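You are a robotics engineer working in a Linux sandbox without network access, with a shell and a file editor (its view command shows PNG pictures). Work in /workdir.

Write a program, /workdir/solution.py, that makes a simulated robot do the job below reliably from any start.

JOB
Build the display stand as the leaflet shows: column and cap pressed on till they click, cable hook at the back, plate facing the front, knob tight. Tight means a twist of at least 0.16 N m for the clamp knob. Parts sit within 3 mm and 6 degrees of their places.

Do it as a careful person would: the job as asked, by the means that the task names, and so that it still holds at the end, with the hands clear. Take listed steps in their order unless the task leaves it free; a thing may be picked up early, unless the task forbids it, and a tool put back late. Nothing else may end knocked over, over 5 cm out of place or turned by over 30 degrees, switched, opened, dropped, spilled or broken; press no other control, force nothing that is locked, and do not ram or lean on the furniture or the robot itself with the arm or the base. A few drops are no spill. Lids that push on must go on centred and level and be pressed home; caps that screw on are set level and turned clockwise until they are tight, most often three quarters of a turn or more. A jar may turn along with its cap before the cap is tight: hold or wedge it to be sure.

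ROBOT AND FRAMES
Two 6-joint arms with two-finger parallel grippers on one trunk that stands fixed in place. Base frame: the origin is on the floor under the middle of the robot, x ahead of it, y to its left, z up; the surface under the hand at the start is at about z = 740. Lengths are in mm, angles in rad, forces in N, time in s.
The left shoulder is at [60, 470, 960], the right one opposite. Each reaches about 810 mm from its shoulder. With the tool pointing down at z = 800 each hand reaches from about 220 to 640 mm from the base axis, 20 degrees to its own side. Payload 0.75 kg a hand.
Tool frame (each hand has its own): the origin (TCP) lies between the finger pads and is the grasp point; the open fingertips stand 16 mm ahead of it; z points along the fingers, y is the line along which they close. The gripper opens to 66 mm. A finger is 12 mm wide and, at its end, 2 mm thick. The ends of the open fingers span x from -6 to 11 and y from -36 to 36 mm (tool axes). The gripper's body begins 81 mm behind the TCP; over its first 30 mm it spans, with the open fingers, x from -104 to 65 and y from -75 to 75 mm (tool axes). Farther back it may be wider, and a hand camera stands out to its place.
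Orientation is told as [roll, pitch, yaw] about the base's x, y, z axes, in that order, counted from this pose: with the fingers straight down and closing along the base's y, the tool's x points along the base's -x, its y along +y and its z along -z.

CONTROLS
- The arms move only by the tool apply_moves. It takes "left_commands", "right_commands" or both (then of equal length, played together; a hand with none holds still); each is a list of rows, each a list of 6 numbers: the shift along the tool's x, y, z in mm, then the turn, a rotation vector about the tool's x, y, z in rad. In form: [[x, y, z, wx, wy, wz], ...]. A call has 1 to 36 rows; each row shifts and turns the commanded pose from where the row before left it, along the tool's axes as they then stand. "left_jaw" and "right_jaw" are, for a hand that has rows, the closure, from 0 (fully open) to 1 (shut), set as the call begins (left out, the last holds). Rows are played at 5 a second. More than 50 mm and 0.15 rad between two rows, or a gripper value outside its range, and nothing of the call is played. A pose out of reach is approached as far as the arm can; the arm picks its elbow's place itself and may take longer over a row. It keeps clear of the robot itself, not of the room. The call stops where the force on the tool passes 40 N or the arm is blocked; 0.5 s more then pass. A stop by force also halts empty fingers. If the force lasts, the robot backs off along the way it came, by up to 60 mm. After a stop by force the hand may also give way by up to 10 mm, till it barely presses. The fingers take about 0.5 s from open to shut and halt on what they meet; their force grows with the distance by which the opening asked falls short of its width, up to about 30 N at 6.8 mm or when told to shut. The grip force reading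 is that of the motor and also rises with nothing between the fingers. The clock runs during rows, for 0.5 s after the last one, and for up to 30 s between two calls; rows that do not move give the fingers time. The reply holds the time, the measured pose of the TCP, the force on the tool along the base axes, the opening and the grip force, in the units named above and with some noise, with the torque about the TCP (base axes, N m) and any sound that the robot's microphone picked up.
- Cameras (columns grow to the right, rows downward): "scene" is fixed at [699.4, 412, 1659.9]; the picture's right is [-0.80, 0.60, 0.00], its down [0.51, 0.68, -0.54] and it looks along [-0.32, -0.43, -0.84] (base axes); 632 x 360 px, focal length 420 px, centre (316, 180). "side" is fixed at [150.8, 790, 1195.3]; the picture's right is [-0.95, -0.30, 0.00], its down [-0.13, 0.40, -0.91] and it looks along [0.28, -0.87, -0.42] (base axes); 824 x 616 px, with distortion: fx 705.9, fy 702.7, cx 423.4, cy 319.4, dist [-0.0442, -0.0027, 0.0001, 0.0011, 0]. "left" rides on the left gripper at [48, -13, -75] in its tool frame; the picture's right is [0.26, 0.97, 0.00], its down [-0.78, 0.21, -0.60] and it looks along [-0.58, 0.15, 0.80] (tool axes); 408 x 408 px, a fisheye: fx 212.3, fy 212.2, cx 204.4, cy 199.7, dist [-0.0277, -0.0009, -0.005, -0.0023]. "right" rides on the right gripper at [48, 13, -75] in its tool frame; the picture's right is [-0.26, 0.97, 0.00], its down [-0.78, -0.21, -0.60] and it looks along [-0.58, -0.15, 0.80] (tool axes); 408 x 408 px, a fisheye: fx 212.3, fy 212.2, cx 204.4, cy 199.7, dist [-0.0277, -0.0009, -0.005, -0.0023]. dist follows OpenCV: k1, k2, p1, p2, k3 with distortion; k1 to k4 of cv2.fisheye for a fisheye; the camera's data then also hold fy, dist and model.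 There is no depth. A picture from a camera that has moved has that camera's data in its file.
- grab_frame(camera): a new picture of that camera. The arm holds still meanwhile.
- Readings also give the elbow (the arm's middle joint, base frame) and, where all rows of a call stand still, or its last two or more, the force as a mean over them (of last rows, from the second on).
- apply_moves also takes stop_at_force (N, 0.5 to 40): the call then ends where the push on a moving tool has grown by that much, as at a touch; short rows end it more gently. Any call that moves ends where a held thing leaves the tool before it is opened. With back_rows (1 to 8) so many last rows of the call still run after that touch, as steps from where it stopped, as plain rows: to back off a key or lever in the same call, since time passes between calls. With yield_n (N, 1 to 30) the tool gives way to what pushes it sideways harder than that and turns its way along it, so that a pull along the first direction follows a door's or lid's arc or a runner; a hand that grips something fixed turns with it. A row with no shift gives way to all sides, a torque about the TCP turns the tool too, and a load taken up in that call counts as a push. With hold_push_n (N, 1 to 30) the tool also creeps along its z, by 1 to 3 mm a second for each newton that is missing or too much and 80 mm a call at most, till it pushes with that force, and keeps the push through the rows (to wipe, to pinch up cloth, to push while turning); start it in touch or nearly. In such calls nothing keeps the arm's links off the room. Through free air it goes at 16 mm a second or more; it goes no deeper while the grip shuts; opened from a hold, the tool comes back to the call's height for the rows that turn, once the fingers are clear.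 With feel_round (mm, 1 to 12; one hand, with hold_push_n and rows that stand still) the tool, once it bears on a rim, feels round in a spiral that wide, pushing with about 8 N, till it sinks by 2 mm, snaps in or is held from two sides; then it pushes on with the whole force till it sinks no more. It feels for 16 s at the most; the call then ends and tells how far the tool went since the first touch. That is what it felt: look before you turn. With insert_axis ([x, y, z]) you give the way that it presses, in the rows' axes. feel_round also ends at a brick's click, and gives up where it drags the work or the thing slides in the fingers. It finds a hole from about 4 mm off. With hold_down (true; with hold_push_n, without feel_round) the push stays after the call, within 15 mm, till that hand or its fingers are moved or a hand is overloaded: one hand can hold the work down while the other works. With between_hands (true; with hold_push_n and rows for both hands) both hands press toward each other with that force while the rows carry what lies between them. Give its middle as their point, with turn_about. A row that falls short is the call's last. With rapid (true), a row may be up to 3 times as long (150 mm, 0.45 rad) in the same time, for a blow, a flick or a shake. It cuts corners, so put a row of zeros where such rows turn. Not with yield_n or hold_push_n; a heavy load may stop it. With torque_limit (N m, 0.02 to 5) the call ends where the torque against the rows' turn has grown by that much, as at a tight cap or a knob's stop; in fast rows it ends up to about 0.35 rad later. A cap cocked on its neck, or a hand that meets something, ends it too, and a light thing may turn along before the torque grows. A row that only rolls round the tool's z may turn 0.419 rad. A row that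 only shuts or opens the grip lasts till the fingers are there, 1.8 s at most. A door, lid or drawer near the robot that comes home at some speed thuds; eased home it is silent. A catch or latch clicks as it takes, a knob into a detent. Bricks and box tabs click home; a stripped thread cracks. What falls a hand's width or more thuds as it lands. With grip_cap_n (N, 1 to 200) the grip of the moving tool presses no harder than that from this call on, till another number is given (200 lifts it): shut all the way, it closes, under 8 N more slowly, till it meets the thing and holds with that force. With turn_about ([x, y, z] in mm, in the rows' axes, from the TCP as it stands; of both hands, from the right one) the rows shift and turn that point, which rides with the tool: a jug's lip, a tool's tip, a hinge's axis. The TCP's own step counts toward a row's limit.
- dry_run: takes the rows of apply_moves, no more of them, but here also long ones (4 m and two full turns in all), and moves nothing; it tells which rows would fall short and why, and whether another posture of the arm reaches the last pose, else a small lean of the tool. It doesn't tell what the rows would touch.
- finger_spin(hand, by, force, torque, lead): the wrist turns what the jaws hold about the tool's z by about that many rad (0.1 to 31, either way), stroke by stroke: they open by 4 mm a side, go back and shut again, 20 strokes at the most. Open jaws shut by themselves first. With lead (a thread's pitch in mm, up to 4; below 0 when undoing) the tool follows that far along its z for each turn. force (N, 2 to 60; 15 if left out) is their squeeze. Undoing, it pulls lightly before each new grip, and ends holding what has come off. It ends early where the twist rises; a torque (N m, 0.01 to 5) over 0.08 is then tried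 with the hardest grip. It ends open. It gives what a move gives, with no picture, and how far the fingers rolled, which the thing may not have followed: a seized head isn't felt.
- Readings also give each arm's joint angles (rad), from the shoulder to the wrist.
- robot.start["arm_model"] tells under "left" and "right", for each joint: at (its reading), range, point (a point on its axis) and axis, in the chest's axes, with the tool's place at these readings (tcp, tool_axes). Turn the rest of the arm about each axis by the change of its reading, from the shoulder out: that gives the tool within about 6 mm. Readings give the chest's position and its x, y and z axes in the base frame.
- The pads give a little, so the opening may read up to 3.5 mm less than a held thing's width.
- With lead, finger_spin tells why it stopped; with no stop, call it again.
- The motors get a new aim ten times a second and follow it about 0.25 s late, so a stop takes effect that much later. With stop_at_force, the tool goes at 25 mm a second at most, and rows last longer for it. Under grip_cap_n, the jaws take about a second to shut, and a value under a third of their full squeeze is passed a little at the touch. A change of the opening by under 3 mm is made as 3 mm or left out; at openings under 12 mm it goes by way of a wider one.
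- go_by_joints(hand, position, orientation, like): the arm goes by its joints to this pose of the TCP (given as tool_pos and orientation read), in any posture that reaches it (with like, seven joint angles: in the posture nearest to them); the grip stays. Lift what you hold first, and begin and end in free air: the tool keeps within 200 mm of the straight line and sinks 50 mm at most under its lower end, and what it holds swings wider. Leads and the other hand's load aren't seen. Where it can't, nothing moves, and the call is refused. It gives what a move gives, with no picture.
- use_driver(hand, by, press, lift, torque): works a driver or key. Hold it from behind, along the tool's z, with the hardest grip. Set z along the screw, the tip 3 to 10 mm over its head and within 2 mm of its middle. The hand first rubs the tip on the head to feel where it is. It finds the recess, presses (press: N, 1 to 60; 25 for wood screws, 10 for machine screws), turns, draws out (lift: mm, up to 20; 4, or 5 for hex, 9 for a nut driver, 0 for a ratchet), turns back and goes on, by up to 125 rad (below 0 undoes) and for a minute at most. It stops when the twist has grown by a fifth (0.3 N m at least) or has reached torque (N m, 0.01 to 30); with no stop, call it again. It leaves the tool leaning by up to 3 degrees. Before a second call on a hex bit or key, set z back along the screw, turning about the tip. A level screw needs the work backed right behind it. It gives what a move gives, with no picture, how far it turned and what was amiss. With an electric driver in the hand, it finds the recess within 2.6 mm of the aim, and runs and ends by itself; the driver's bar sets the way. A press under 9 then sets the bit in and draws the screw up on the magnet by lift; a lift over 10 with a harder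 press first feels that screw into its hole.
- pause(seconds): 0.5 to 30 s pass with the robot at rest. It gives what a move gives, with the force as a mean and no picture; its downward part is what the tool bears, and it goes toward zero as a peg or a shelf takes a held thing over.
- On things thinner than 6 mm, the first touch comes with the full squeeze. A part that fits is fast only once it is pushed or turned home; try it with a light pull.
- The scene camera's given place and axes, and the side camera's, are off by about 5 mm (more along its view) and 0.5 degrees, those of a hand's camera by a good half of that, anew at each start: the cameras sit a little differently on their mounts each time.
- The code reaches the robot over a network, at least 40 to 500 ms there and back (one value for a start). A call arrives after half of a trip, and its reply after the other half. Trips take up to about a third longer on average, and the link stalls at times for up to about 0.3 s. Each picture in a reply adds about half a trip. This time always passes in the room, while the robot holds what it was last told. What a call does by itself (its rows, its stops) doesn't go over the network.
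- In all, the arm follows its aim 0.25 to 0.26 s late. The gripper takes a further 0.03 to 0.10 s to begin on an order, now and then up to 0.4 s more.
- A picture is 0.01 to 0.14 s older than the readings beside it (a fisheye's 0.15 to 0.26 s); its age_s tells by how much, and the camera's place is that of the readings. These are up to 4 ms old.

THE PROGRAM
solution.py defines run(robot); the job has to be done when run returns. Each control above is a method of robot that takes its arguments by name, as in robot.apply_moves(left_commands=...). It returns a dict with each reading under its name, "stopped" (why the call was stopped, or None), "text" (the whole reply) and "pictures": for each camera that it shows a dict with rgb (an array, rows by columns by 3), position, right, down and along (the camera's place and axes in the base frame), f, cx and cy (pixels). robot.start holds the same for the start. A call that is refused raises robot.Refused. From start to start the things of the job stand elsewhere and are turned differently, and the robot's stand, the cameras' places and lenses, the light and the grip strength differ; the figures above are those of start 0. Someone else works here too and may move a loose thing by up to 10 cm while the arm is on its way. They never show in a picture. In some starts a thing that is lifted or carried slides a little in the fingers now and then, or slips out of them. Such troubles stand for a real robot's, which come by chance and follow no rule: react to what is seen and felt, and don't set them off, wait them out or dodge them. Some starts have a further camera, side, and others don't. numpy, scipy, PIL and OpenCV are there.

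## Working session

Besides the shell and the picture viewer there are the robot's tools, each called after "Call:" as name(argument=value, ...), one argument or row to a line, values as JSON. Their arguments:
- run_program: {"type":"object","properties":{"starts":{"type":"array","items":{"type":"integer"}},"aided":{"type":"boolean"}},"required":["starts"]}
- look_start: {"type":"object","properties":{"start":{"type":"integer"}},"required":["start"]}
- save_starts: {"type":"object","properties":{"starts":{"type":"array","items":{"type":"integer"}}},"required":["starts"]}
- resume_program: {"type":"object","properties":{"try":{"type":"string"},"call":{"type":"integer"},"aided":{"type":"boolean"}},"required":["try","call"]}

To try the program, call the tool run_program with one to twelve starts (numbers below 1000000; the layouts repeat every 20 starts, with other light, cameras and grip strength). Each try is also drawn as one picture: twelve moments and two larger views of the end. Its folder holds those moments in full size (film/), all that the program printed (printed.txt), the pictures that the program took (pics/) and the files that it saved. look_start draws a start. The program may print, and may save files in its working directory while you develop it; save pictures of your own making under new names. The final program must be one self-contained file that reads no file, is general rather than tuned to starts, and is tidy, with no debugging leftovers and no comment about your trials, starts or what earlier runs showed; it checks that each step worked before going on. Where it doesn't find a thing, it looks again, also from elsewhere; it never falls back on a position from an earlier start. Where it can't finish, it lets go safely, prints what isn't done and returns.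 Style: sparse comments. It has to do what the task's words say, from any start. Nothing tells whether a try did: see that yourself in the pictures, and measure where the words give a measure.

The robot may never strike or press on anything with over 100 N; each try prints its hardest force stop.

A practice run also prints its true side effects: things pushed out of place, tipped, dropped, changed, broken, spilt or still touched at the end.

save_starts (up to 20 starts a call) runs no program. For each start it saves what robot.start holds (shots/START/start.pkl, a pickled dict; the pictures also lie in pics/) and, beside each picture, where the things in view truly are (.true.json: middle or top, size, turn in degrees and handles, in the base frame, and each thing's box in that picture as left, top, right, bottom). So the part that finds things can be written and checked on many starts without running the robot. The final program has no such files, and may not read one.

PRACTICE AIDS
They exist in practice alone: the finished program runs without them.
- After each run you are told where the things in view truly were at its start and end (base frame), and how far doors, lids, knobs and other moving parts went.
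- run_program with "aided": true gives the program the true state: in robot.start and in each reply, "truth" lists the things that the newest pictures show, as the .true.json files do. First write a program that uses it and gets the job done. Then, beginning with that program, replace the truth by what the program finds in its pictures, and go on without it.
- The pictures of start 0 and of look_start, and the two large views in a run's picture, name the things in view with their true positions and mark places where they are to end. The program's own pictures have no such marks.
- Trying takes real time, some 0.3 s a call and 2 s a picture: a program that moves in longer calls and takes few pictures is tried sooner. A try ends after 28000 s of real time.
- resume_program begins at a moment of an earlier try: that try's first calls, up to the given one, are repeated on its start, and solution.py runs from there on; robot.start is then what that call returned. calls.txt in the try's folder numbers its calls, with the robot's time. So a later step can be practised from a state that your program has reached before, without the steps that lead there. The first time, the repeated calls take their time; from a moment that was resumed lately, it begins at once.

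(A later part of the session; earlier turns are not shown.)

View /workdir/pics/a.png

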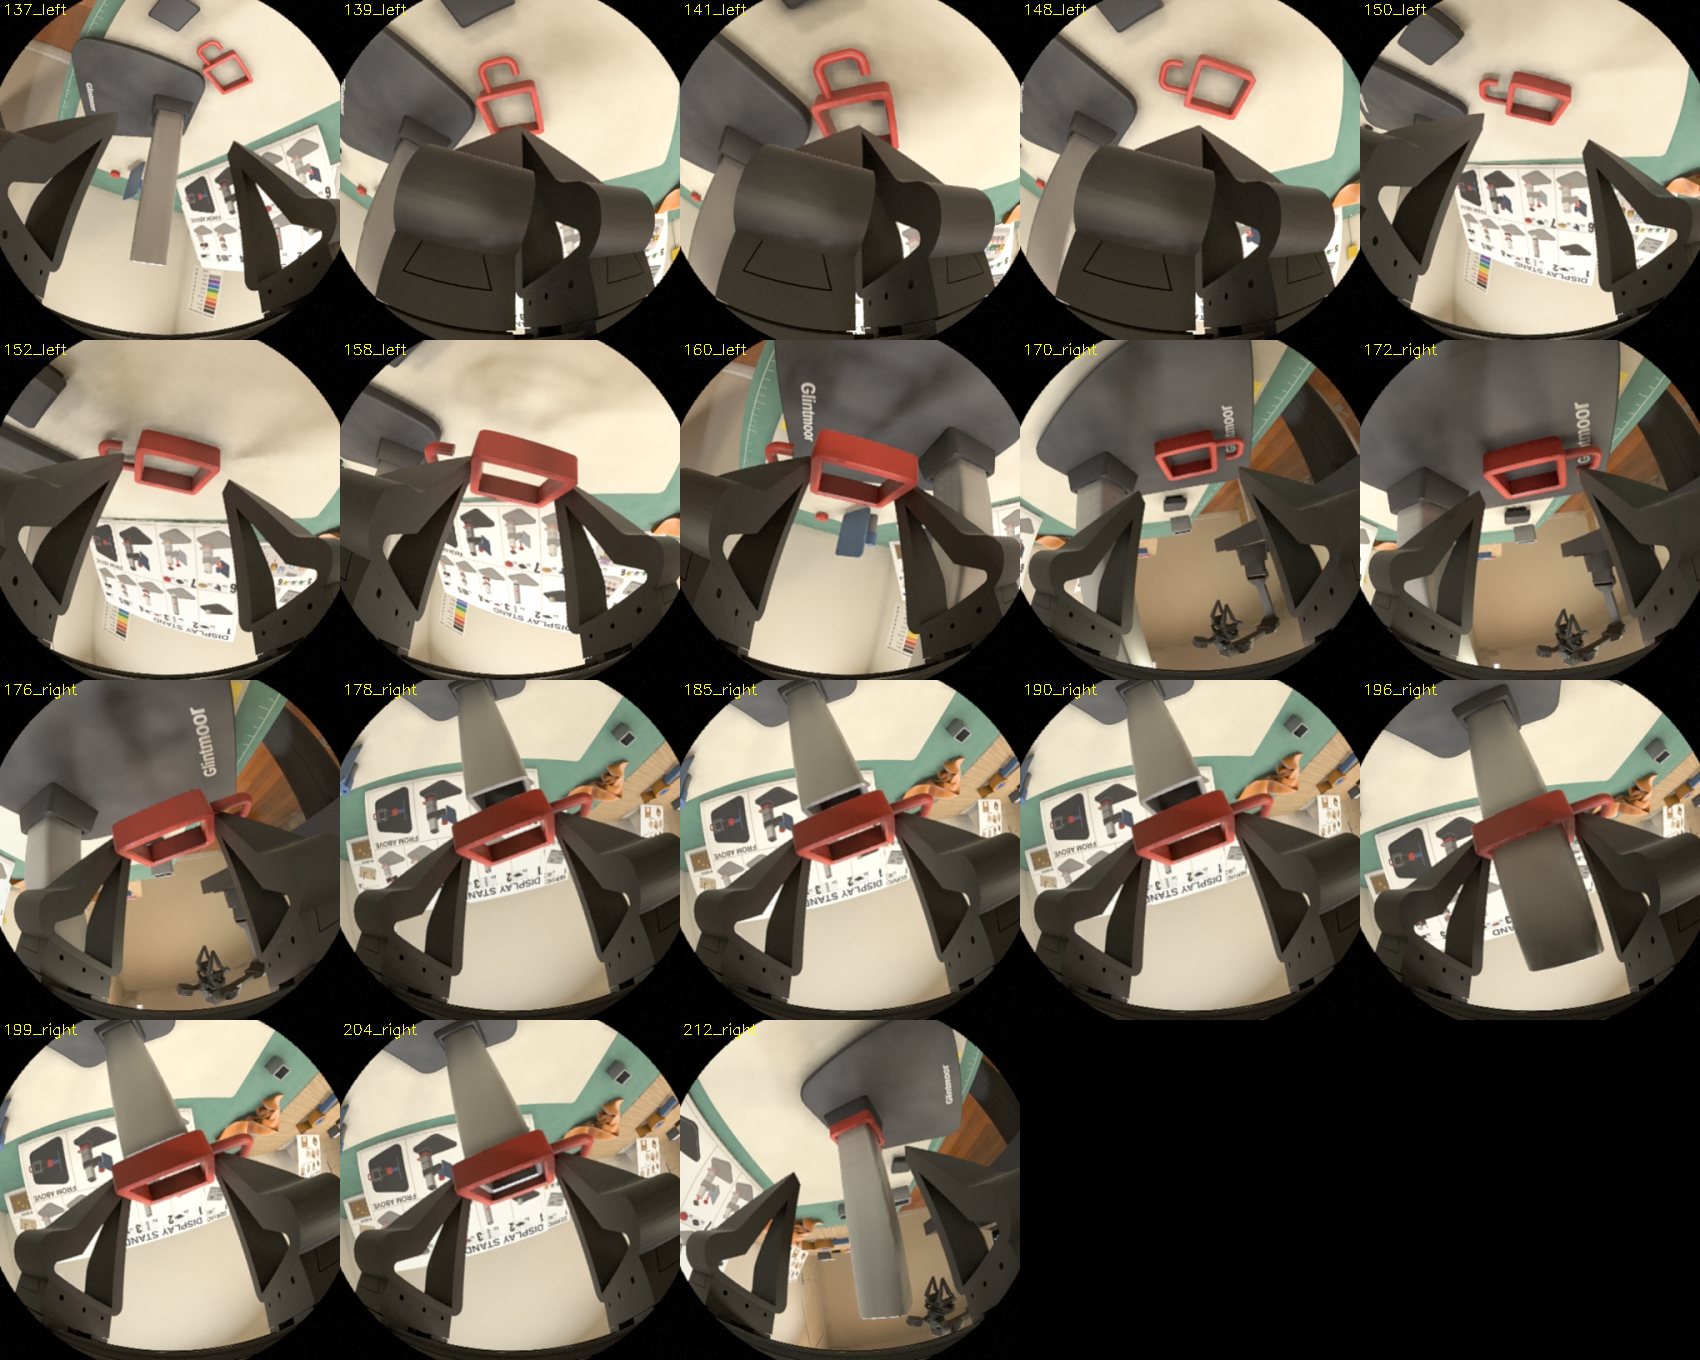

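```bash
cd /workdir; cat src/find.py
```

```text
# Finding things by their colours and outlines

TINT = {"board": "light", "foot": "dark", "boot": "dark", "cap": "dark", "arm": "dark", "spacer": "grey",
        "column": "pale", "clip": "red", "knob": "red", "plate": "blue", "washer": "gold"}
BAND = 12.0
ON_PEG = {"plate": pose([0, 0, 38.7], ry(0.055)), "washer": pose(8 * UP)}
LYING_LOOSE = spread_of([5, 5, 4], [0.1, 0.1, 0.08])
# How far a part may shift unnoticed
ON_GROUND, IN_HAND = spread_of([3, 3, 2], [0.02, 0.02, 0.06]), spread_of([2.5, 0.3, 2.5], [0.015, 0.06, 0.015])
# The pegs that are part of the board
PEGS = [block(x - r, x + r, y - r, y + r, 0, top) for x, y, r, top in ((-86, 190, 4.5, 60), (-86, 190, 8, 38),
                                                                       (-90, 285, 5, 8))]
WALL = block(-700, 700, 570, 700, -10, 700)
CELL = 3.0
MERIT = np.array([0.6, 0.2, 0.2])
RANDOM = np.random.default_rng(0)
Fit = collections.namedtuple("Fit", "merit score T state")


def soft(x):
    return 0.5 + 0.5 * np.tanh(x / 2)


def tint_maps(image):
    """How far each pixel has each tint, judged against the green mat."""
    r, g, b = np.moveaxis(cv2.GaussianBlur(image, (0, 0), 0.8) + 4, -1, 0)
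    ratios = np.log(np.stack([r / g, b / g, (r + g + b) / 3], -1))
    mat = ratios[(ratios[..., 0] < -0.16) & (ratios[..., 1] < -0.08) & (ratios[..., 2] > 4)]
    mat = np.median(mat, 0) if len(mat) > 1500 else np.float32([-0.28, -0.22, 4.75])
    warm, cold, bright = np.moveaxis(ratios - mat, -1, 0)
    maps = {"green": soft((0.17 - warm) / 0.04) * soft((0.15 - cold) / 0.04),
            "red": soft((warm - 0.68) / 0.06) * soft((cold + 0.35) / 0.06),
            "blue": soft((cold - 0.2) / 0.03) * soft((cold - warm + 0.1) / 0.04),
            "gold": soft((-0.16 - cold) / 0.04) * soft((warm - 0.18) / 0.03) * soft((0.75 - warm) / 0.06)}
    plain = np.clip(1 - sum(maps.values()), 0, 1)
    for name, share in (("dark", -bright), ("grey", 0.3 - bright), ("pale", bright + 0.3), ("light", bright - 0.1)):
        maps[name] = plain * soft(share / 0.09)
    maps["grey"] += maps["green"] * soft((-0.25 - bright) / 0.07)
    return maps


def edge_field(image):
    """The strength of the edges from 0 to 1, as a vector at twice the angle of their normals."""
    smooth = cv2.GaussianBlur(image, (0, 0), 0.7)
    gy, gx = np.gradient(smooth, axis=(0, 1))
    field = cv2.GaussianBlur(np.stack([(gx * gx - gy * gy).mean(-1), 2 * (gx * gy).mean(-1)], -1), (0, 0), 0.7)
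    return field / (norm(field) + (2.5 + 0.06 * smooth.mean(-1)) ** 2)[..., None]


class Scan:
    """A view prepared for searching, with the gripper and the given things blanked out."""

    def __init__(self, view, known=()):
        self.view = view
        height, width = view.rgb.shape[:2]
        uv = np.stack(np.meshgrid(np.arange(1.5, width, 4), np.arange(1.5, height, 4)), -1)
        hidden = view.hidden(900 * view.rays(uv.reshape(-1, 2)), [(t.shape, t.where()) for t in known])
        hidden = cv2.resize(hidden.reshape(uv.shape[:2]).astype(np.float32), (width, height))
        self.clear = (hidden < 0.15).astype(np.float32)
        self.tints, self.field = tint_maps(view.image), edge_field(view.image) * self.clear[..., None]
        self.ready = {}

    def maps(self, kind):
        if kind not in self.ready:
            own = self.tints[TINT[kind]]
            dark = self.tints["dark"]
            other = {"board": self.tints["green"], "column": dark, "spacer": 1 - dark}.get(kind, 1 - own)
            colours = [np.where(self.clear, own, 0.5), np.where(self.clear, other, 0.6)]
            self.ready = {kind: np.dstack([self.field, *colours]).astype(np.float32)}
        return self.ready[kind]

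    def at(self, points, image):
        """The image's values at points of the room, and how well these are seen."""
        P = apply(inv(self.view.node.T), points)
        uv = self.view.project(P)
        weight = self.view.sample(uv, self.clear) * self.view.inside(uv) * np.minimum(350 / norm(P), 1.2) ** 2
        return self.view.sample(uv, image), weight

    def sees(self, kind, T):
        weight = self.at(apply(T, SPOTS[kind]), self.clear)[1]
        return weight.mean() * np.mean(weight > 0)


class Look:
    """How a kind of thing looks in one scan at about the pose T: its edges, and spots in and around it."""

    def __init__(self, scan, kind, T):
        self.view, self.maps = scan.view, scan.maps(kind)
        X = inv(self.view.node.T) @ T
        shape, eye = SHAPES[kind], inv(X)[:3, 3]
        p, t, m, weight, contour = shape.outline(eye, max(1, len(shape.axis) // 220))
        uv, n, _ = self.view.linearise(X, p, t, m)
        weight = weight / crowding(uv)
        self.normals = np.c_[n[:, 0] ** 2 - n[:, 1] ** 2, 2 * n[:, 0] * n[:, 1]] * (weight / weight.sum())[:, None]
        inside = SPOTS[kind][~shape.blocked(SPOTS[kind] + 1.5 * unit(eye - SPOTS[kind]), eye)]
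        around = (p + 3 * norm(eye - p)[:, None] / self.view.f[0] * m)[contour]
        around = around[~shape.blocked(around + 700 * unit(around - eye), eye)]
        if kind == "column":
            inside, around = inside[inside[:, 2] > BAND + 2], inside[inside[:, 2] < BAND - 1]
        if kind == "board":
            out, depth = unit(m * [1, 1, 0]), np.resize([4, 8, 14, 22], (len(p), 1))
            inside, around = p - depth * out, p + 0.8 * depth * out
        self.points = np.c_[np.r_[p, inside, around], np.ones(len(p) + len(inside) + len(around))].T.astype(np.float32)
        self.ends = len(p), len(p) + len(inside)

    def rate(self, T):
        """For each of the poses T, how well the edges, the colours inside and those around agree, from 0 to 1."""
        P = (inv(self.view.node.T) @ T)[:, :3].astype(np.float32) @ self.points
        edges, inside, around = np.split(self.view.sample(self.view.project(P.swapaxes(1, 2)), self.maps), self.ends, 1)
        colours = [part.sum(1) / max(part.shape[1], 1) for part in (inside[..., 2], around[..., 3])]
        along = edges[..., 0] * self.normals[:, 0] + edges[..., 1] * self.normals[:, 1]
        return np.stack([along.clip(0, None).sum(1), *colours], -1)


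class Pattern:
    """The looks of a kind of thing in those scans that show it best."""

    def __init__(self, scans, kind, T, most=4):
        weights = np.array([scan.sees(kind, T) + 1e-6 for scan in scans])
        chosen = np.argsort(-weights)[:most]
        self.looks, self.weights = [Look(scans[i], kind, T) for i in chosen], weights[chosen]

    def rate(self, T):
        return np.average([look.rate(T) for look in self.looks], 0, self.weights)

    def improve(self, guess, count=400, rounds=12, mix=MERIT):
        """Draws ever closer samples round a pose, given with its covariance. Returns the best pose and its merit."""
        T, spread = guess
        mean, stiffness = np.zeros(6), np.linalg.inv(spread)
        for _ in range(rounds):
            d = mean + RANDOM.normal(size=(count, 6)) @ np.linalg.cholesky(spread).T
            merit = self.rate(moved(T, d)) @ mix - 0.002 * dot(d @ stiffness, d)
            order = np.argsort(-merit)[:count // 14]
            mean, spread = d[order].mean(0), 0.75 * np.cov(d[order].T) + 0.25 * spread
        return moved(T, d[order[0]]), merit[order[0]]


def surface_spots(kind):
    points = SHAPES[kind].skin(4 if kind != "board" else 100)
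    points = RANDOM.permutation(points[np.abs(SHAPES[kind].distance(points)) < 0.3])
    return np.r_[points[:110], points[points[:, 2] < BAND][:40 * (kind == "column")]]


SPOTS = {kind: surface_spots(kind) for kind in SHAPES}


def scout(sight, kind, scan, tries=1):
    """Gives a sight the pose that a wide search finds as its hint."""
    guess, camera = sight.guess(), sight.view.node
    covariance = 2 * camera.belief.covariance(guess) + np.diag(spread_of(0.3, 0.003) ** 2)
    pattern = Pattern([scan], kind, camera.T @ guess.T)
    found = [pattern.improve((camera.T @ guess.T, covariance)) for _ in range(tries)]
    sight.hint = inv(camera.T) @ max(found, key=lambda f: f[1])[0]


def slipped(scan, part, before):
    """The likeliest poses in the hand of a part that may have swung round or slid between the pads."""
    hand, found = part.parent.where(), []
    A = adjoint(inv(before) @ pose(PAD))
    covariance = A @ np.diag(spread_of([7, 0.3, 7], [0.01, 0.08, 0.01]) ** 2) @ A.T
    mix = MERIT * [1, 0, 0] if part.kind == "column" else MERIT
    for T in hand @ pose(PAD, ry(np.arange(-1.6, 1.61, 0.2))) @ pose(-PAD) @ before:
        pattern = Pattern([scan], part.kind, T)
        T, merit = pattern.improve((T, covariance), 300, 6, mix)
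        if part.kind == "column":
            lengthwise = backed(T, np.arange(-100, 100, 0.7))
            T = lengthwise[(pattern.rate(lengthwise) @ mix).argmax()]
            T, merit = pattern.improve((T, covariance / 9), 100, 3, mix)
        found.append((T, merit))
    return [inv(hand) @ T for T, _ in sorted(found, key=lambda f: -f[1])[:6]]


def loose(T, point, sigma):
    """The pose T, with the covariance of shifts along the room's axes and turns about a point of the thing."""
    A = adjoint(inv(T) @ pose(apply(T, point)))
    return T, A @ np.diag(np.square(sigma)) @ A.T


class Border(Sight):
    """A sight of the board that, while it seeks far and wide, heeds only steps from cream to green."""

    def __init__(self, scan, board, others):
        super().__init__(scan.view, board.shape, board.place, others)
        self.contrast = (scan.tints["green"] - scan.tints["light"]).astype(np.float32)

    def search(self, uv, n, spread):
        if spread < 3:
            return super().search(uv, n, spread)
        s = np.arange(-2.5 * spread - 2, 2.5 * spread + 2.1)
        side = self.view.sample(uv[:, None] + s[:, None] * n[:, None], self.contrast)
        step, s = ((side[:, 4:] - side[:, :-4]).clip(0, 2) / 2) ** 2, s[2:-2]
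        k = (step * np.exp(-0.5 * (s / (1.5 * spread)) ** 2)).argmax(1)
        return s[k], step[np.arange(len(k)), k]


def mean_at(image, points, R):
    """For each cell of a plan view, the mean of its values at the points, turned by R round that cell."""
    cells = np.round((points @ R.T)[:, :2] / CELL).astype(int)
    half = np.abs(cells).max()
    kernel = np.zeros((2 * half + 1,) * 2, np.float32)
    np.add.at(kernel, tuple((cells + half).T), 1 / len(cells))
    return cv2.filter2D(image.astype(np.float32), -1, kernel)


def wedge(x, half_width):
    s, profile = Shape(), ((0, -8), (175, 262), (330, 262), (330, -8))
    s.solid([[x - back, y, z] for y in (-half_width, half_width) for back, z in profile])
    return s.done()


def period_of(kind, rest):
    """The least turn on the ground after which a part that lies in this way looks the same."""
    return 2 * np.pi / (TURNS[kind] if abs(rest[2, 2]) > 0.99 else 1 + (kind in REVERSIBLE))


def usual_rests(kind):
    return [ON_PEG[kind]] if kind in ON_PEG else RESTS[kind][:1 + (kind == "column")]


def all_rests(kind):
    return usual_rests(kind)[:kind in ON_PEG] + RESTS[kind]


class Scene(Room):
    """What is known of the things on the table."""

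    def __init__(self, belief):
        super().__init__()
        self.belief = belief
        in_front = pose([470, -60, BOARD_TOP], rz(np.pi))
        self.board = Thing(belief, "board", in_front, spread_of([70, 70, 0.3], [0.001, 0.001, 0.06]))
        self.things.append(self.board)

    def furnish(self):
        """Marks the pegs, the leaflets behind the board and the wall beside it as things to keep clear of."""
        self.fixtures += [(shape, self.board.T) for shape in PEGS + [wedge(-168, 285), wedge(-330, 700), WALL]]

    def parts(self, kind):
        return [t for t in self.things if t.kind == kind]

    def sight(self, view, thing):
        return Sight(view, thing.shape, thing.place, [t for t in self.things if t is not thing])

    def lose(self, thing):
        self.things.remove(thing)
        thing.forget()

    def ground(self, p):
        height = np.full(p.shape[:-1], TABLE)
        for thing, top in [(self.board, BOARD_TOP)] + [(foot, BOARD_TOP + FOOT_TOP) for foot in self.parts("foot")]:
            height[thing.shape.distance(apply(inv(thing.T), lift(p[..., :2], top - 4))) < 0] = top
        return height

    def footing(self, thing):
        """The heights of the ground under a part, how far the part seems to be over it, and whether it is on a peg."""
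        points = apply(thing.T, SKINS[thing.kind])
        under = np.full(1, BOARD_TOP) if thing.kind == "foot" else self.ground(points)
        pegs = PEGS if thing.kind in ON_PEG else []
        on_peg = any(peg.distance(apply(inv(self.board.T), points)).min() < 2 for peg in pegs)
        return under, (points[:, 2] - under).min(), on_peg

    def afloat(self, thing):
        """How much it speaks against a fit that the part would hang in the air or be sunk in the ground."""
        _, height, on_peg = self.footing(thing)
        return 0.03 * np.clip(abs(height - 4 * on_peg) - 4, 0, 12)

    def level(self, thing):
        """Where a part seems to lie flat on level ground, takes that for certain. Returns whether it does."""
        under, _, on_peg = self.footing(thing)
        for rest in [] if on_peg else RESTS[thing.kind]:
            turn = Rotation.align_vectors([UP], [thing.T[:3, :3] @ rest[2, :3]])[0]
            middle = apply(thing.T, MIDDLES[thing.kind])
            height = under[0] + apply(rest, MIDDLES[thing.kind])[2]
            flat = pose(lift(middle[:2], height), turn.as_matrix()) @ pose(-middle) @ thing.T
            if np.ptp(under) == 0 and turn.magnitude() < 0.07 and norm(flat[:3, 3] - thing.T[:3, 3]) < 4:
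                upright = pose(MIDDLES[thing.kind], rest[:3, :3].T)
                sigma = spread_of([99, 99, 0.3], [0.003, 0.003, 9])
                self.belief.update([Tie(lambda: thing.guess() @ upright, flat @ upright, sigma)], (1, 1))
                return True
        return False

    def on_table(self, p):
        x, y, _ = np.moveaxis(apply(inv(self.board.T), p), -1, 0)
        return (-290 < x) & (x < 190) & (abs(y) < 560) & ((x > -160) | (abs(y) > 230))

    def anchor(self, view):
        """Ties a view to the board, however far off its camera is read."""
        scan = Scan(view)
        sight = Border(scan, self.board, self.things[1:])
        spreads = (20, 18, 16, 12, 10, 8, 6, 4, 3, 2, 1.5, 1, 1)
        if self.belief.sigma(sight.guess())[:3].max() > 25:
            scout(sight, "board", scan, 3)
            spreads = (0, 0) + spreads
        return bool(self.belief.absorb([sight], spreads, 0.6))

    def refit(self, view, thing):
        """Fits a thing that may have shifted, with all that is on it. Returns the share of its edges that are seen."""
        before, scan, own = self.belief.save(), Scan(view), self.sight(view, thing)
        own.measure(own.guess().T, 1, True)
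        expected, first, fits = own.count, thing.T, [Fit(0.0, 0.0, thing.T, before)]

        def attempt(T, scale):
            self.belief.restore(before)
            thing.T = T
            sigma, pivot = (IN_HAND, PAD) if thing.parent else (ON_GROUND, apply(thing.T, MIDDLES[thing.kind]))
            thing.loosen(scale * sigma * spread_of(1, min(1, 100 / thing.shape.reach)), inv(thing.T) @ pose(pivot))
            own = self.sight(view, thing)
            sights = [own] + [self.sight(view, t) for t in self.things if t is not thing and t.root() is thing]
            if scale >= 1:
                scout(own, thing.kind, scan)
            good = self.belief.absorb(sights, HINTED if scale >= 1 else FINE)
            own.score *= min(1, own.count / (0.6 * expected + 1))
            handicap = 1 if scale < 0.5 else 1.1 + 0.015 * min(apart(first, thing.T), 10)
            merit = sum(s.support - 0.2 * s.count for s in good) / handicap
            fits.append(Fit(merit, max([s.score for s in good], default=0.0), thing.T, self.belief.save()))
            fits.sort(key=lambda fit: -fit.merit)

        attempt(first, 0.25)
        attempt(first, 1)
        if thing.parent:
            for T in slipped(scan, thing, first):
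                attempt(T, 1)
            for count in (3, 1):
                for fit, turn in itertools.product(fits[:count], (-1, 0, 1)):
                    pivot = pose(apply(fit.T, MIDDLES[thing.kind]))
                    attempt(pivot @ pose(R=ry(3 * turn / thing.shape.reach)) @ inv(pivot) @ fit.T, 0.9)
        elif fits[0].score < 0.55:
            attempt(first, 3)
        self.belief.restore(fits[0].state)
        if fits[0].score and not thing.parent and not self.level(thing) and apart(first, thing.T) > 4:
            return fits[0].score - 0.1 - self.afloat(thing)
        return fits[0].score

    def choose_fit(self, view, thing, poses):
        """Rests a thing at that one of the poses which the view bears out best. Returns whether it is seen at all."""
        sight, before, first, merits = self.sight(view, thing), self.belief.save(), thing.rest, []
        for thing.T in poses:
            sight.measure(sight.guess().T, 1.5, True)
            merits.append(sight.support - 0.3 * sight.count)
        thing.rest_at(poses[np.argmax(merits)])
        if self.belief.absorb([sight], least=0.36):
            colour = Look(Scan(view), thing.kind, thing.where()).rate(thing.where()[None])[0, 1]
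            if sight.score + colour > 0.95 + 0.2 * (thing.T[2, 3] > poses[0][2, 3] + 20):
                thing.rest = thing.T
                return True
        self.belief.restore(before)
        thing.rest = first
        return False

    def plan_view(self, scans, tint, height):
        """A grid this high over the ground, and the edges and the tint that the scans agree on there."""
        grid = np.stack(np.meshgrid(np.arange(-310, 211, CELL), np.arange(-580, 581, CELL), indexing="ij"), -1)
        points = apply(self.board.T, lift(grid, 0))
        points[..., 2] = ndimage.gaussian_filter(self.ground(points), 15 / CELL) + height
        seen = [scan.at(points, np.dstack([norm(scan.field), scan.tints[tint]])) for scan in scans]
        total = sum(weight for _, weight in seen)[..., None] + 0.5
        edges, own = np.moveaxis(sum(value * weight[..., None] for value, weight in seen) / total, -1, 0)
        return points, edges - ndimage.gaussian_filter(edges, 7 / CELL), own

    def guesses(self, scans, kind, rest, count):
        """Rough poses in which a kind of part may be lying in a given way."""
        shape, eye = SHAPES[kind], apply(inv(rest), 3000 * UP)
        p, _, m, _, contour = shape.outline(eye)
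        rim, around = apply(rest, p), apply(rest, (p + 7 * m)[contour])
        hull = planes_of(apply(rest, shape.points)[:, :2])
        around = around[(around[:, :2] @ hull[:, :2].T + hull[:, 2]).max(1) > 0]
        top = apply(rest, SKINS[kind][~shape.blocked(SKINS[kind] + unit(eye), eye)])
        height = np.percentile(rim[:, 2], 70)
        rim = rim[np.abs(rim[:, 2] - height) < 12]
        across = (rim - rim.mean(0))[:, :2] @ np.linalg.eigh(np.cov(rim[:, :2].T))[1][:, 0]
        tint, weight = TINT[kind], 0.2 if kind == "column" else 0.4
        if kind == "column" and height > 100:
            tint, top = "dark", 0.6 * top
        points, edges, own = self.plan_view(scans, tint, height)
        vacant = self.on_table(points)
        for thing in [t for t in self.things[1:] if t.kind != "foot"]:
            vacant &= norm((points - apply(thing.where(), MIDDLES[thing.kind]))[..., :2]) > 22
        period = period_of(kind, rest)
        turns = rz(np.linspace(0, period, int(period * norm(rim[:, :2]).max() / 6) + 1, endpoint=False))
        merit = np.array([np.minimum(mean_at(edges, rim[across > 0], R), mean_at(edges, rim[across <= 0], R))
                          + weight * (mean_at(own, top, R) - (1 + (tint == "gold")) * mean_at(own, around, R))
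                          for R in turns]) * vacant
        window = 1 + int(len(turns) / period / 2), 9, 9
        peaks = np.argwhere((merit > 0.04) & (merit == ndimage.maximum_filter(merit, window, mode="wrap")))
        return [pose(points[i, j] - height * UP, self.board.T[:3, :3] @ turns[k]) @ rest
                for k, i, j in peaks[np.argsort(-merit[tuple(peaks.T)])][:count]]

    def polish(self, scans, kind, T, share, rounds):
        sigma = share * LYING_LOOSE * spread_of(1, min(1, 60 / SHAPES[kind].reach))
        return Pattern(scans, kind, T).improve(loose(T, MIDDLES[kind], sigma), 140, rounds)

    def add(self, kind, T, views):
        """Adds a part near the pose T and fits it to the views. Returns it, and the share of its edges seen."""
        thing = Thing(self.belief, kind, pose(apply(T, MIDDLES[kind])), spread_of(3, 0.08))
        thing.become(thing.guess() @ (inv(thing.T) @ T), np.zeros(6))
        sights = [self.sight(view, thing) for view in views]
        self.belief.update(sights)
        self.things.append(thing)
        return thing, sum(s.support for s in sights) / (sum(s.count for s in sights) + 15)

    def overlaps(self, kind, T):
        spots, middle = apply(raised(T, 4), SPOTS[kind]), apply(T, MIDDLES[kind])
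        return any((t.shape.distance(apply(inv(t.where()), spots)) < -1).mean() > 0.04
                   or norm(middle - apply(t.where(), MIDDLES[t.kind])) < 15 for t in self.things[1:])

    def find(self, kinds, views, rests, least, thorough):
        """Adds one part of each of the listed kinds that the views show. Returns the kinds still missing."""
        scans = [Scan(view, [t for t in self.things[1:] if not (thorough and t.kind == "foot")]) for view in views]
        candidates = []
        for kind in dict.fromkeys(kinds):
            count = kinds.count(kind)
            guesses = [T for rest in rests(kind) for T in self.guesses(scans, kind, rest, 7 + count + 50 * thorough)]
            rough = sorted((self.polish(scans, kind, T, 0.6, 1) for T in guesses), key=lambda r: -r[1])
            for T, _ in rough[:1 + count + 2 * thorough]:
                candidates.append((kind, *self.polish(scans, kind, self.polish(scans, kind, T, 1, 4)[0], 0.4, 4)))
        missing = list(kinds)
        for kind, T, merit in sorted(candidates, key=lambda c: -c[2]):
            if kind in missing and merit > 0.47 and not self.overlaps(kind, T):
                saved = self.belief.save()
                thing, share = self.add(kind, T, views)
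                if merit + share - self.afloat(thing) > least:
                    missing.remove(kind)
                    self.level(thing)
                else:
                    self.lose(thing)
                    self.belief.restore(saved)
        return missing
```

```bash
cd /workdir; sed -n 140,385p src/plan.py
```

```text
class Planner:
    """Rates grasps for both arms: costs come in arrays whose last two axes run over the arms and the grasps."""

    def __init__(self, scene, arms):
        self.scene, self.arms = scene, arms
        self.tried = []

    def costs(self, grasps, tools, usable, obstacles=None):
        """The cost of running through a row of tool poses for each grasp: strain, and the risk of touching things."""
        usable = np.broadcast_to(usable, tools.shape[:-3])
        costs = np.full((len(self.arms),) + usable.shape, np.inf)
        for cost, arm in zip(costs, self.arms):
            q = arm.solve(tools[usable], arm.solve(tools[usable][:, :1]))
            jump = np.abs(np.diff(q, axis=1)).max((1, 2), initial=0) > 0.9
            cost[usable] = strain(q, grasps.least < 0).max(1) + 2 * jump + 0.25 * tilt(tools[usable][:, 0]) ** 2
            if obstacles:
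                fore = arm.links(q)[0]
                cost[usable] += np.where(FOREARM_CLOUD.gap(fore[:, -2], obstacles, 8) < 5, np.inf, 0)
        if obstacles:
            gap = grasps.gaps(tools, obstacles, np.isfinite(costs).any(0)).min(1)
            costs += np.where(gap < grasps.least, np.inf, 0.012 * (8 - gap) ** 2)
        return np.moveaxis(costs, 0, -2)

    def take(self, grasps, T, obstacles=None):
        """The cost of picking a part up from the poses T, or of putting it down there."""
        G = T[..., None, :, :] @ grasps.tool
        ways = [backed(G, APPROACH), backed(G, APPROACH / 2), G, raised(G, LIFT)] if obstacles else [G]
        lever = norm((apply(G, PAD) - apply(T, MIDDLES[grasps.kind])[..., None, :])[..., :2])
        steepest = 1.9 if grasps.kind == "column" else 1.1
        extra = grasps.cost + (lever / (40 if grasps.kind == "column" else 80)) ** 2
        return self.costs(grasps, np.stack(ways, -3), tilt(G) < steepest, obstacles) + extra[..., None, :]

    def seat(self, step, grasps, foot, obstacles=None):
        """The cost of bringing a part to its place on the stand."""
        fit, low = step.fit(grasps)
        heights = np.stack([low * 0 + step.entry + HOVER, low, (low + step.entry) / 2], 1)[:, :3 if obstacles else 1]
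        tools = foot[..., None, None, :, :] @ raised(step.on_foot @ grasps.tool[:, None], heights)
        return fit + (5 if step.kind == "knob" else 1.5) * self.costs(grasps, tools, np.isfinite(fit), obstacles)

    def around_stand(self, part):
        foot = self.scene.parts("foot")[0]
        return foot.T, self.scene.obstacles([part] + [t for t in self.scene.things if t.root() is foot])

    def spots(self, kind, obstacles, highest):
        """Poses in which a part could be put down on the board or the foot, clear of other things."""
        scene = self.scene
        points = apply(scene.board.T, lift(list(itertools.product(range(-120, 121, 20), range(-280, 281, 20))), 0))
        points[:, 2] = scene.ground(points)
        ring = points[:, None] + 32 * rz(np.arange(8) * np.pi / 4)[..., 0]
        room = np.min([shape.distance(apply(inv(T), points + 30 * UP)) for shape, T in obstacles], 0)
        points = points[(scene.ground(ring) == points[:, 2:]).all(1) & (room > 29) & (points[:, 2] <= highest)]
        S = []
        for rest in RESTS[kind]:
            yaws = np.arange(0, period_of(kind, rest) - 0.01, np.pi / 8)
            S.append((pose(points[:, None], rz(yaws)) @ rest).reshape(-1, 4, 4))
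        upright = np.concatenate([np.full(len(s), i == 0) for i, s in enumerate(S)])
        return np.concatenate(S), upright

    def staging(self, step, part, grasps, picking, keep_clear=()):
        """The best spot to put a part down and take it anew: total cost, pose, and the costs of the first grasps."""
        kind, second = step.kind, all_grasps(step.kind)
        obstacles = self.scene.obstacles([part]) + list(keep_clear)
        onward = second.best_of_family(self.seat(step, second, *self.around_stand(part)))
        S, upright = self.spots(kind, obstacles, BOARD_TOP + FOOT_TOP * (not keep_clear))
        cloud = Cloud(SKINS[kind], 0.0)

        def rate(S, upright, obstacles=None):
            first = picking + grasps.best_of_family(self.take(grasps, S, obstacles))
            then = (self.take(second, S, obstacles) + onward).min((-2, -1))
            return first.min((-2, -1)) + np.minimum(then, 8 + 2 * lean(S)) + 0.5 * ~upright, first

        best = np.inf, None, picking + np.inf
        for chosen in (upright, ~upright):
            if best[0] < 8 or not chosen.any():
                break
            pool = np.flatnonzero(chosen)
            pool = self.scene.random.permutation(pool)[:900]
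            pool = pool[cloud.gap(raised(S[pool], 12), obstacles, 12) > 7]
            rough = batched(lambda some: rate(S[some], upright[some])[0], pool)
            for _ in range(25):
                if not len(pool) or rough.min() >= best[0]:
                    break
                k = pool[rough.argmin()]
                points = apply(S[k], SKINS[kind])
                if np.ptp(self.scene.ground(points)) == 0:
                    cost, first = rate(S[k], upright[k], obstacles)
                    best = min(best, (cost, S[k], first), key=lambda b: b[0])
                rough = np.where(pool == k, np.inf, rough + 0.3 * (norm(S[pool, :3, 3] - S[k, :3, 3]) < 30))
        return best

    def best(self, grasps, costs):
        """The cheapest grasp; those like one that has just been tried cost more."""
        repeats = np.zeros(costs.shape)
        for a, tool in self.tried:
            repeats[a] += norm(difference(tool, grasps.tool)[:, 3:]) < 0.3
        a, g = np.unravel_index((costs + 0.4 * repeats ** 2).argmin(), costs.shape)
        if not np.isfinite(costs[a, g]):
            raise OutOfReach(f"neither hand can get at the {grasps.kind}")
        self.tried.append((a, grasps.tool[g]))
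        return self.arms[a], grasps.tool[g], grasps.width[g]

    def choose_pick(self, step, part, keep_clear=()):
        """The arm, the tool's pose in the part's frame and the width for taking a part up."""
        grasps = all_grasps(part.kind)
        picking = self.take(grasps, part.T, self.scene.obstacles([part]))
        total = picking + grasps.best_of_family(self.seat(step, grasps, *self.around_stand(part)))
        if keep_clear or total.min() > picking.min() + step.detour() + 0.5:
            cost, _, first = self.staging(step, part, grasps, picking, keep_clear)
            if keep_clear or cost + step.detour() < total.min():
                total = first
        return self.best(grasps, total)

    def choose_touch(self, part, tools, width):
        """The same for the easiest of some given tool poses."""
        grasps = Grasps(part.kind, tools, width, 0.0, range(len(tools)), 0.5)
        G = part.where() @ grasps.tool
        ways = backed(G[:, None], np.array([APPROACH, APPROACH / 2, 0]))
        return self.best(grasps, self.costs(grasps, ways, tilt(G) < 1.1, self.scene.obstacles([part])))

    def choose_rake(self, part):
        """For a ring that cannot be grasped where it lies: a pose for the fingertips in its bore, and a pull."""
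        scene, grasps, cloud = self.scene, all_grasps(part.kind), Cloud(SKINS[part.kind], 0.0)
        obstacles, best = scene.obstacles([part]), (np.inf, None)
        for way, length in itertools.product(rz(np.arange(16) * np.pi / 8)[..., 0], (35, 60, 90)):
            path = pose(np.outer(np.linspace(0, length, 10), way)) @ part.T
            gap, ground = cloud.gap(raised(path, 10), obstacles, 6), scene.ground(apply(path, SKINS[part.kind]))
            downhill = (np.diff(ground.max(1)) <= 0).all() and np.ptp(ground[-1]) == 0
            if downhill and gap.min() >= gap[0] - 1 and scene.on_table(path[-1, :3, 3]):
                end = raised(path[-1], ground[-1, 0] - part.T[2, 3])
                cost = self.take(grasps, end, obstacles).min() + length / 60
                best = min(best, (cost, length * way), key=lambda b: b[0])
        if best[1] is None:
            raise OutOfReach(f"the {part.kind} cannot be drawn to a better place")
        tools = [aim((RINGS[part.kind] - 8) * UP, yaw, slant) @ pose(-TIP)
                 for yaw in np.arange(24) * np.pi / 12 for slant in np.arange(0, 0.91, 0.075)]
        return *self.choose_touch(part, tools, 0)[:2], best[1]

    def choose_view(self, part, anew=False):
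        """An arm and its joint readings for a clear, slanting view of a part; anew, from elsewhere than now."""
        scene, random, best = self.scene, self.scene.random, (np.inf, None, None)
        spots, obstacles = apply(part.where(), SPOTS[part.kind]), scene.obstacles()
        middle = spots.mean(0)
        for arm in self.arms:
            x, y, _ = middle - shoulder(arm.name)
            G = aim(np.zeros(3), np.arctan2(y, x) + random.uniform(-1.4, 1.4, 150), random.uniform(-0.2, 0.6, 150))
            ray = G[:, :3, :3] @ arm.mount.T[:3, :3] @ unit([0, -0.3, 1])
            eyes = middle - random.uniform(150, 260, (150, 1)) * ray
            G[:, :3, 3] = eyes - G[:, :3, :3] @ arm.mount.T[:3, 3]
            q = arm.solve(G)
            costs = strain(q) + 0.2 * norm((q - arm.q) * [2, 2, 1, 1, 1, 0.5]) + norm(eyes - middle) / 200
            costs += 4 * np.clip(0.6 - norm(ray[:, :2]), 0, None)
            costs += 3 * anew * (norm(eyes - apply(arm.where(), arm.mount.T[:3, 3])) < 110)
            costs[scene.gap(arm, q, empty_hand(OPEN), obstacles) < 25] = np.inf
            for k in np.argsort(costs)[:20]:
                hidden = np.any([t.shape.blocked(apply(inv(t.where()), spots), apply(inv(t.where()), eyes[k]), -1)
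                                 for t in scene.things[1:] if t is not part], 0)
                best = min(best, (costs[k] + 3 * hidden.mean(), arm, q[k]), key=lambda b: b[0])
        if not np.isfinite(best[0]):
            raise Trouble(f"the {part.kind} cannot be looked at")
        return best[1:]

    def choose_seat(self, step, arm):
        """For the part in the hand: the cost, its pose on its base, and how low the hand can bring it."""
        grasps = present_grasp(arm)
        cost = self.seat(step, grasps, *self.around_stand(arm.held))[self.arms.index(arm)]
        k = cost.argmin()
        return cost[k], step.seat @ turns_of(step.kind)[k], step.fit(grasps)[1][k]

    def choose_spot(self, step, arm, keep_clear=()):
        """The cost of putting down the part in the hand, and its pose there."""
        grasps = present_grasp(arm)
        picking = np.array([[0 if a is arm else np.inf] for a in self.arms])
        cost, spot, _ = self.staging(step, arm.held, grasps, picking, keep_clear)
        if spot is None:
            return 15.0, self.choose_any_spot(arm, keep_clear)
        turn = self.take(grasps, spot, self.scene.obstacles())[self.arms.index(arm)].argmin()
        return cost, spot @ turns_of(step.kind)[turn]

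    def choose_any_spot(self, arm, keep_clear):
        """For a part that sits too crooked in the hand to be laid flat: a pose just over a free bit of the board."""
        scene, part, cloud = self.scene, arm.held, hand_cloud(arm.width + SLACK, arm.held)
        x, y, yaw, slant = scene.random.uniform([-100, -260, -np.pi, -0.3], [100, 260, np.pi, 1.0], (600, 4)).T
        G = aim(apply(scene.board.T, lift(np.c_[x, y], 0)), yaw, slant)
        G = raised(G, BOARD_TOP + 2 - batched(lambda some: apply(some, np.vstack(cloud.points))[..., 2].min(1), G))
        fall = apply(G @ part.T, part.shape.points)[..., 2].min(1) - BOARD_TOP
        costs = strain(arm.solve(G)) + strain(arm.solve(raised(G, LIFT))) + fall / 15 + lean(G @ part.T)
        costs[cloud.gap(G, scene.obstacles([scene.board])[1:] + list(keep_clear)) < 20] = np.inf
        return G[costs.argmin()] @ part.T if np.isfinite(costs.min()) else None

    def foot_costs(self, steps, feet):
        """How hard the given steps would be with the foot at each of these poses."""
        total, taken = 0.0, []
        for step in steps:
            grasps = all_grasps(step.kind)
            seating = batched(lambda some: grasps.best_of_family(self.seat(step, grasps, some)), feet)
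            cost = seating.min((1, 2)) + STAGING + 1
            for part in [p for p in self.scene.parts(step.kind) if p.parent is None and p not in taken][:1]:
                taken.append(part)
                picking = self.take(grasps, part.T, self.scene.obstacles(taken))
                if np.isfinite(picking).any():
                    cost = np.minimum(cost, (picking - picking.min() + seating).min((1, 2)))
            total = total + np.minimum(cost, 20)
        return total

    def choose_drag(self, foot, steps):
        """The next pull that brings the foot within easy reach, and the parts in its way; None if it may stay."""
        scene, random = self.scene, self.scene.random
        first = trail(foot.T, random.uniform(-np.pi, np.pi, 2500), 10.0 * random.integers(2, 14, 2500))
        second = trail(first[:, -1], random.uniform(-np.pi, np.pi, 2500), 10.0 * random.integers(-8, 12, 2500).clip(0))
        paths = np.concatenate([np.broadcast_to(foot.T, (2500, 1, 4, 4)), first, second], 1)
        legs = norm(np.diff(paths[..., :3, 3][:, [0, first.shape[1], -1]], axis=1))
        outline = SKINS["foot"][SKINS["foot"][:, 2] < 1]
        outline = lift(outline[ConvexHull(outline[:, :2]).vertices, :2], 10)
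        board = scene.board.shape
        overhang = batched(lambda some: (np.abs(apply(some, outline) - board.centre) - board.half)[..., :2].max((2, 3)),
                           inv(scene.board.T) @ paths)
        stud = norm((apply(paths[:, -1], [STUD_X, 0, 0]) - shoulder("right"))[:, :2])
        chosen = np.flatnonzero((overhang.max(1) < max(45, overhang[0, 0] + 3)) & (stud < 560))
        cost = 0.006 * legs.sum(1) + 0.4 * (legs[:, 1] > 0) + 0.02 * overhang[:, -1].clip(0) + 0.9
        chosen = chosen[np.argsort(cost[chosen])][:400]
        costs = self.foot_costs(steps, np.concatenate([foot.T[None], paths[chosen, -1]]))
        best = costs[0], None
        cloud = Cloud(SKINS["foot"][np.abs(SKINS["foot"][:, 2] - 10) < 4.5], 0.0)
        grasps = all_grasps("foot")
        parts = [t for t in scene.things[1:] if t.root() is not foot]
        for total, k in sorted(zip(costs[1:] + cost[chosen], chosen))[:150]:
            if total >= best[0]:
                break
            gaps = [cloud.gap(paths[k], [o], 10) for o in scene.fixtures + [(t.shape, t.T) for t in parts]]
            hits = [(gap < min(7, gap[0] - 1)).any() for gap in gaps]
            blockers = list(itertools.compress(parts, hits[len(scene.fixtures):]))
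            total += (STAGING + 1) * len(blockers)
            if total < best[0] and not any(hits[:len(scene.fixtures)]):
                path = paths[k, :int(legs[k, 0] / 10 + 1.5)]
                G = path[None, [0, len(path) // 2, -1]] @ grasps.tool[:, None]
                tools = np.concatenate([backed(G[:, :1], APPROACH), G], 1)
                obstacles = scene.obstacles([foot] + blockers)
                pulling = self.costs(grasps, tools, tilt(grasps.tool) < 1.1, obstacles) + grasps.cost
                a, g = np.unravel_index(pulling.argmin(), pulling.shape)
                if total + pulling.min() < best[0]:
                    best = total + pulling.min(), (self.arms[a], grasps.tool[g], path, blockers, paths[k])
        return best[1]
```

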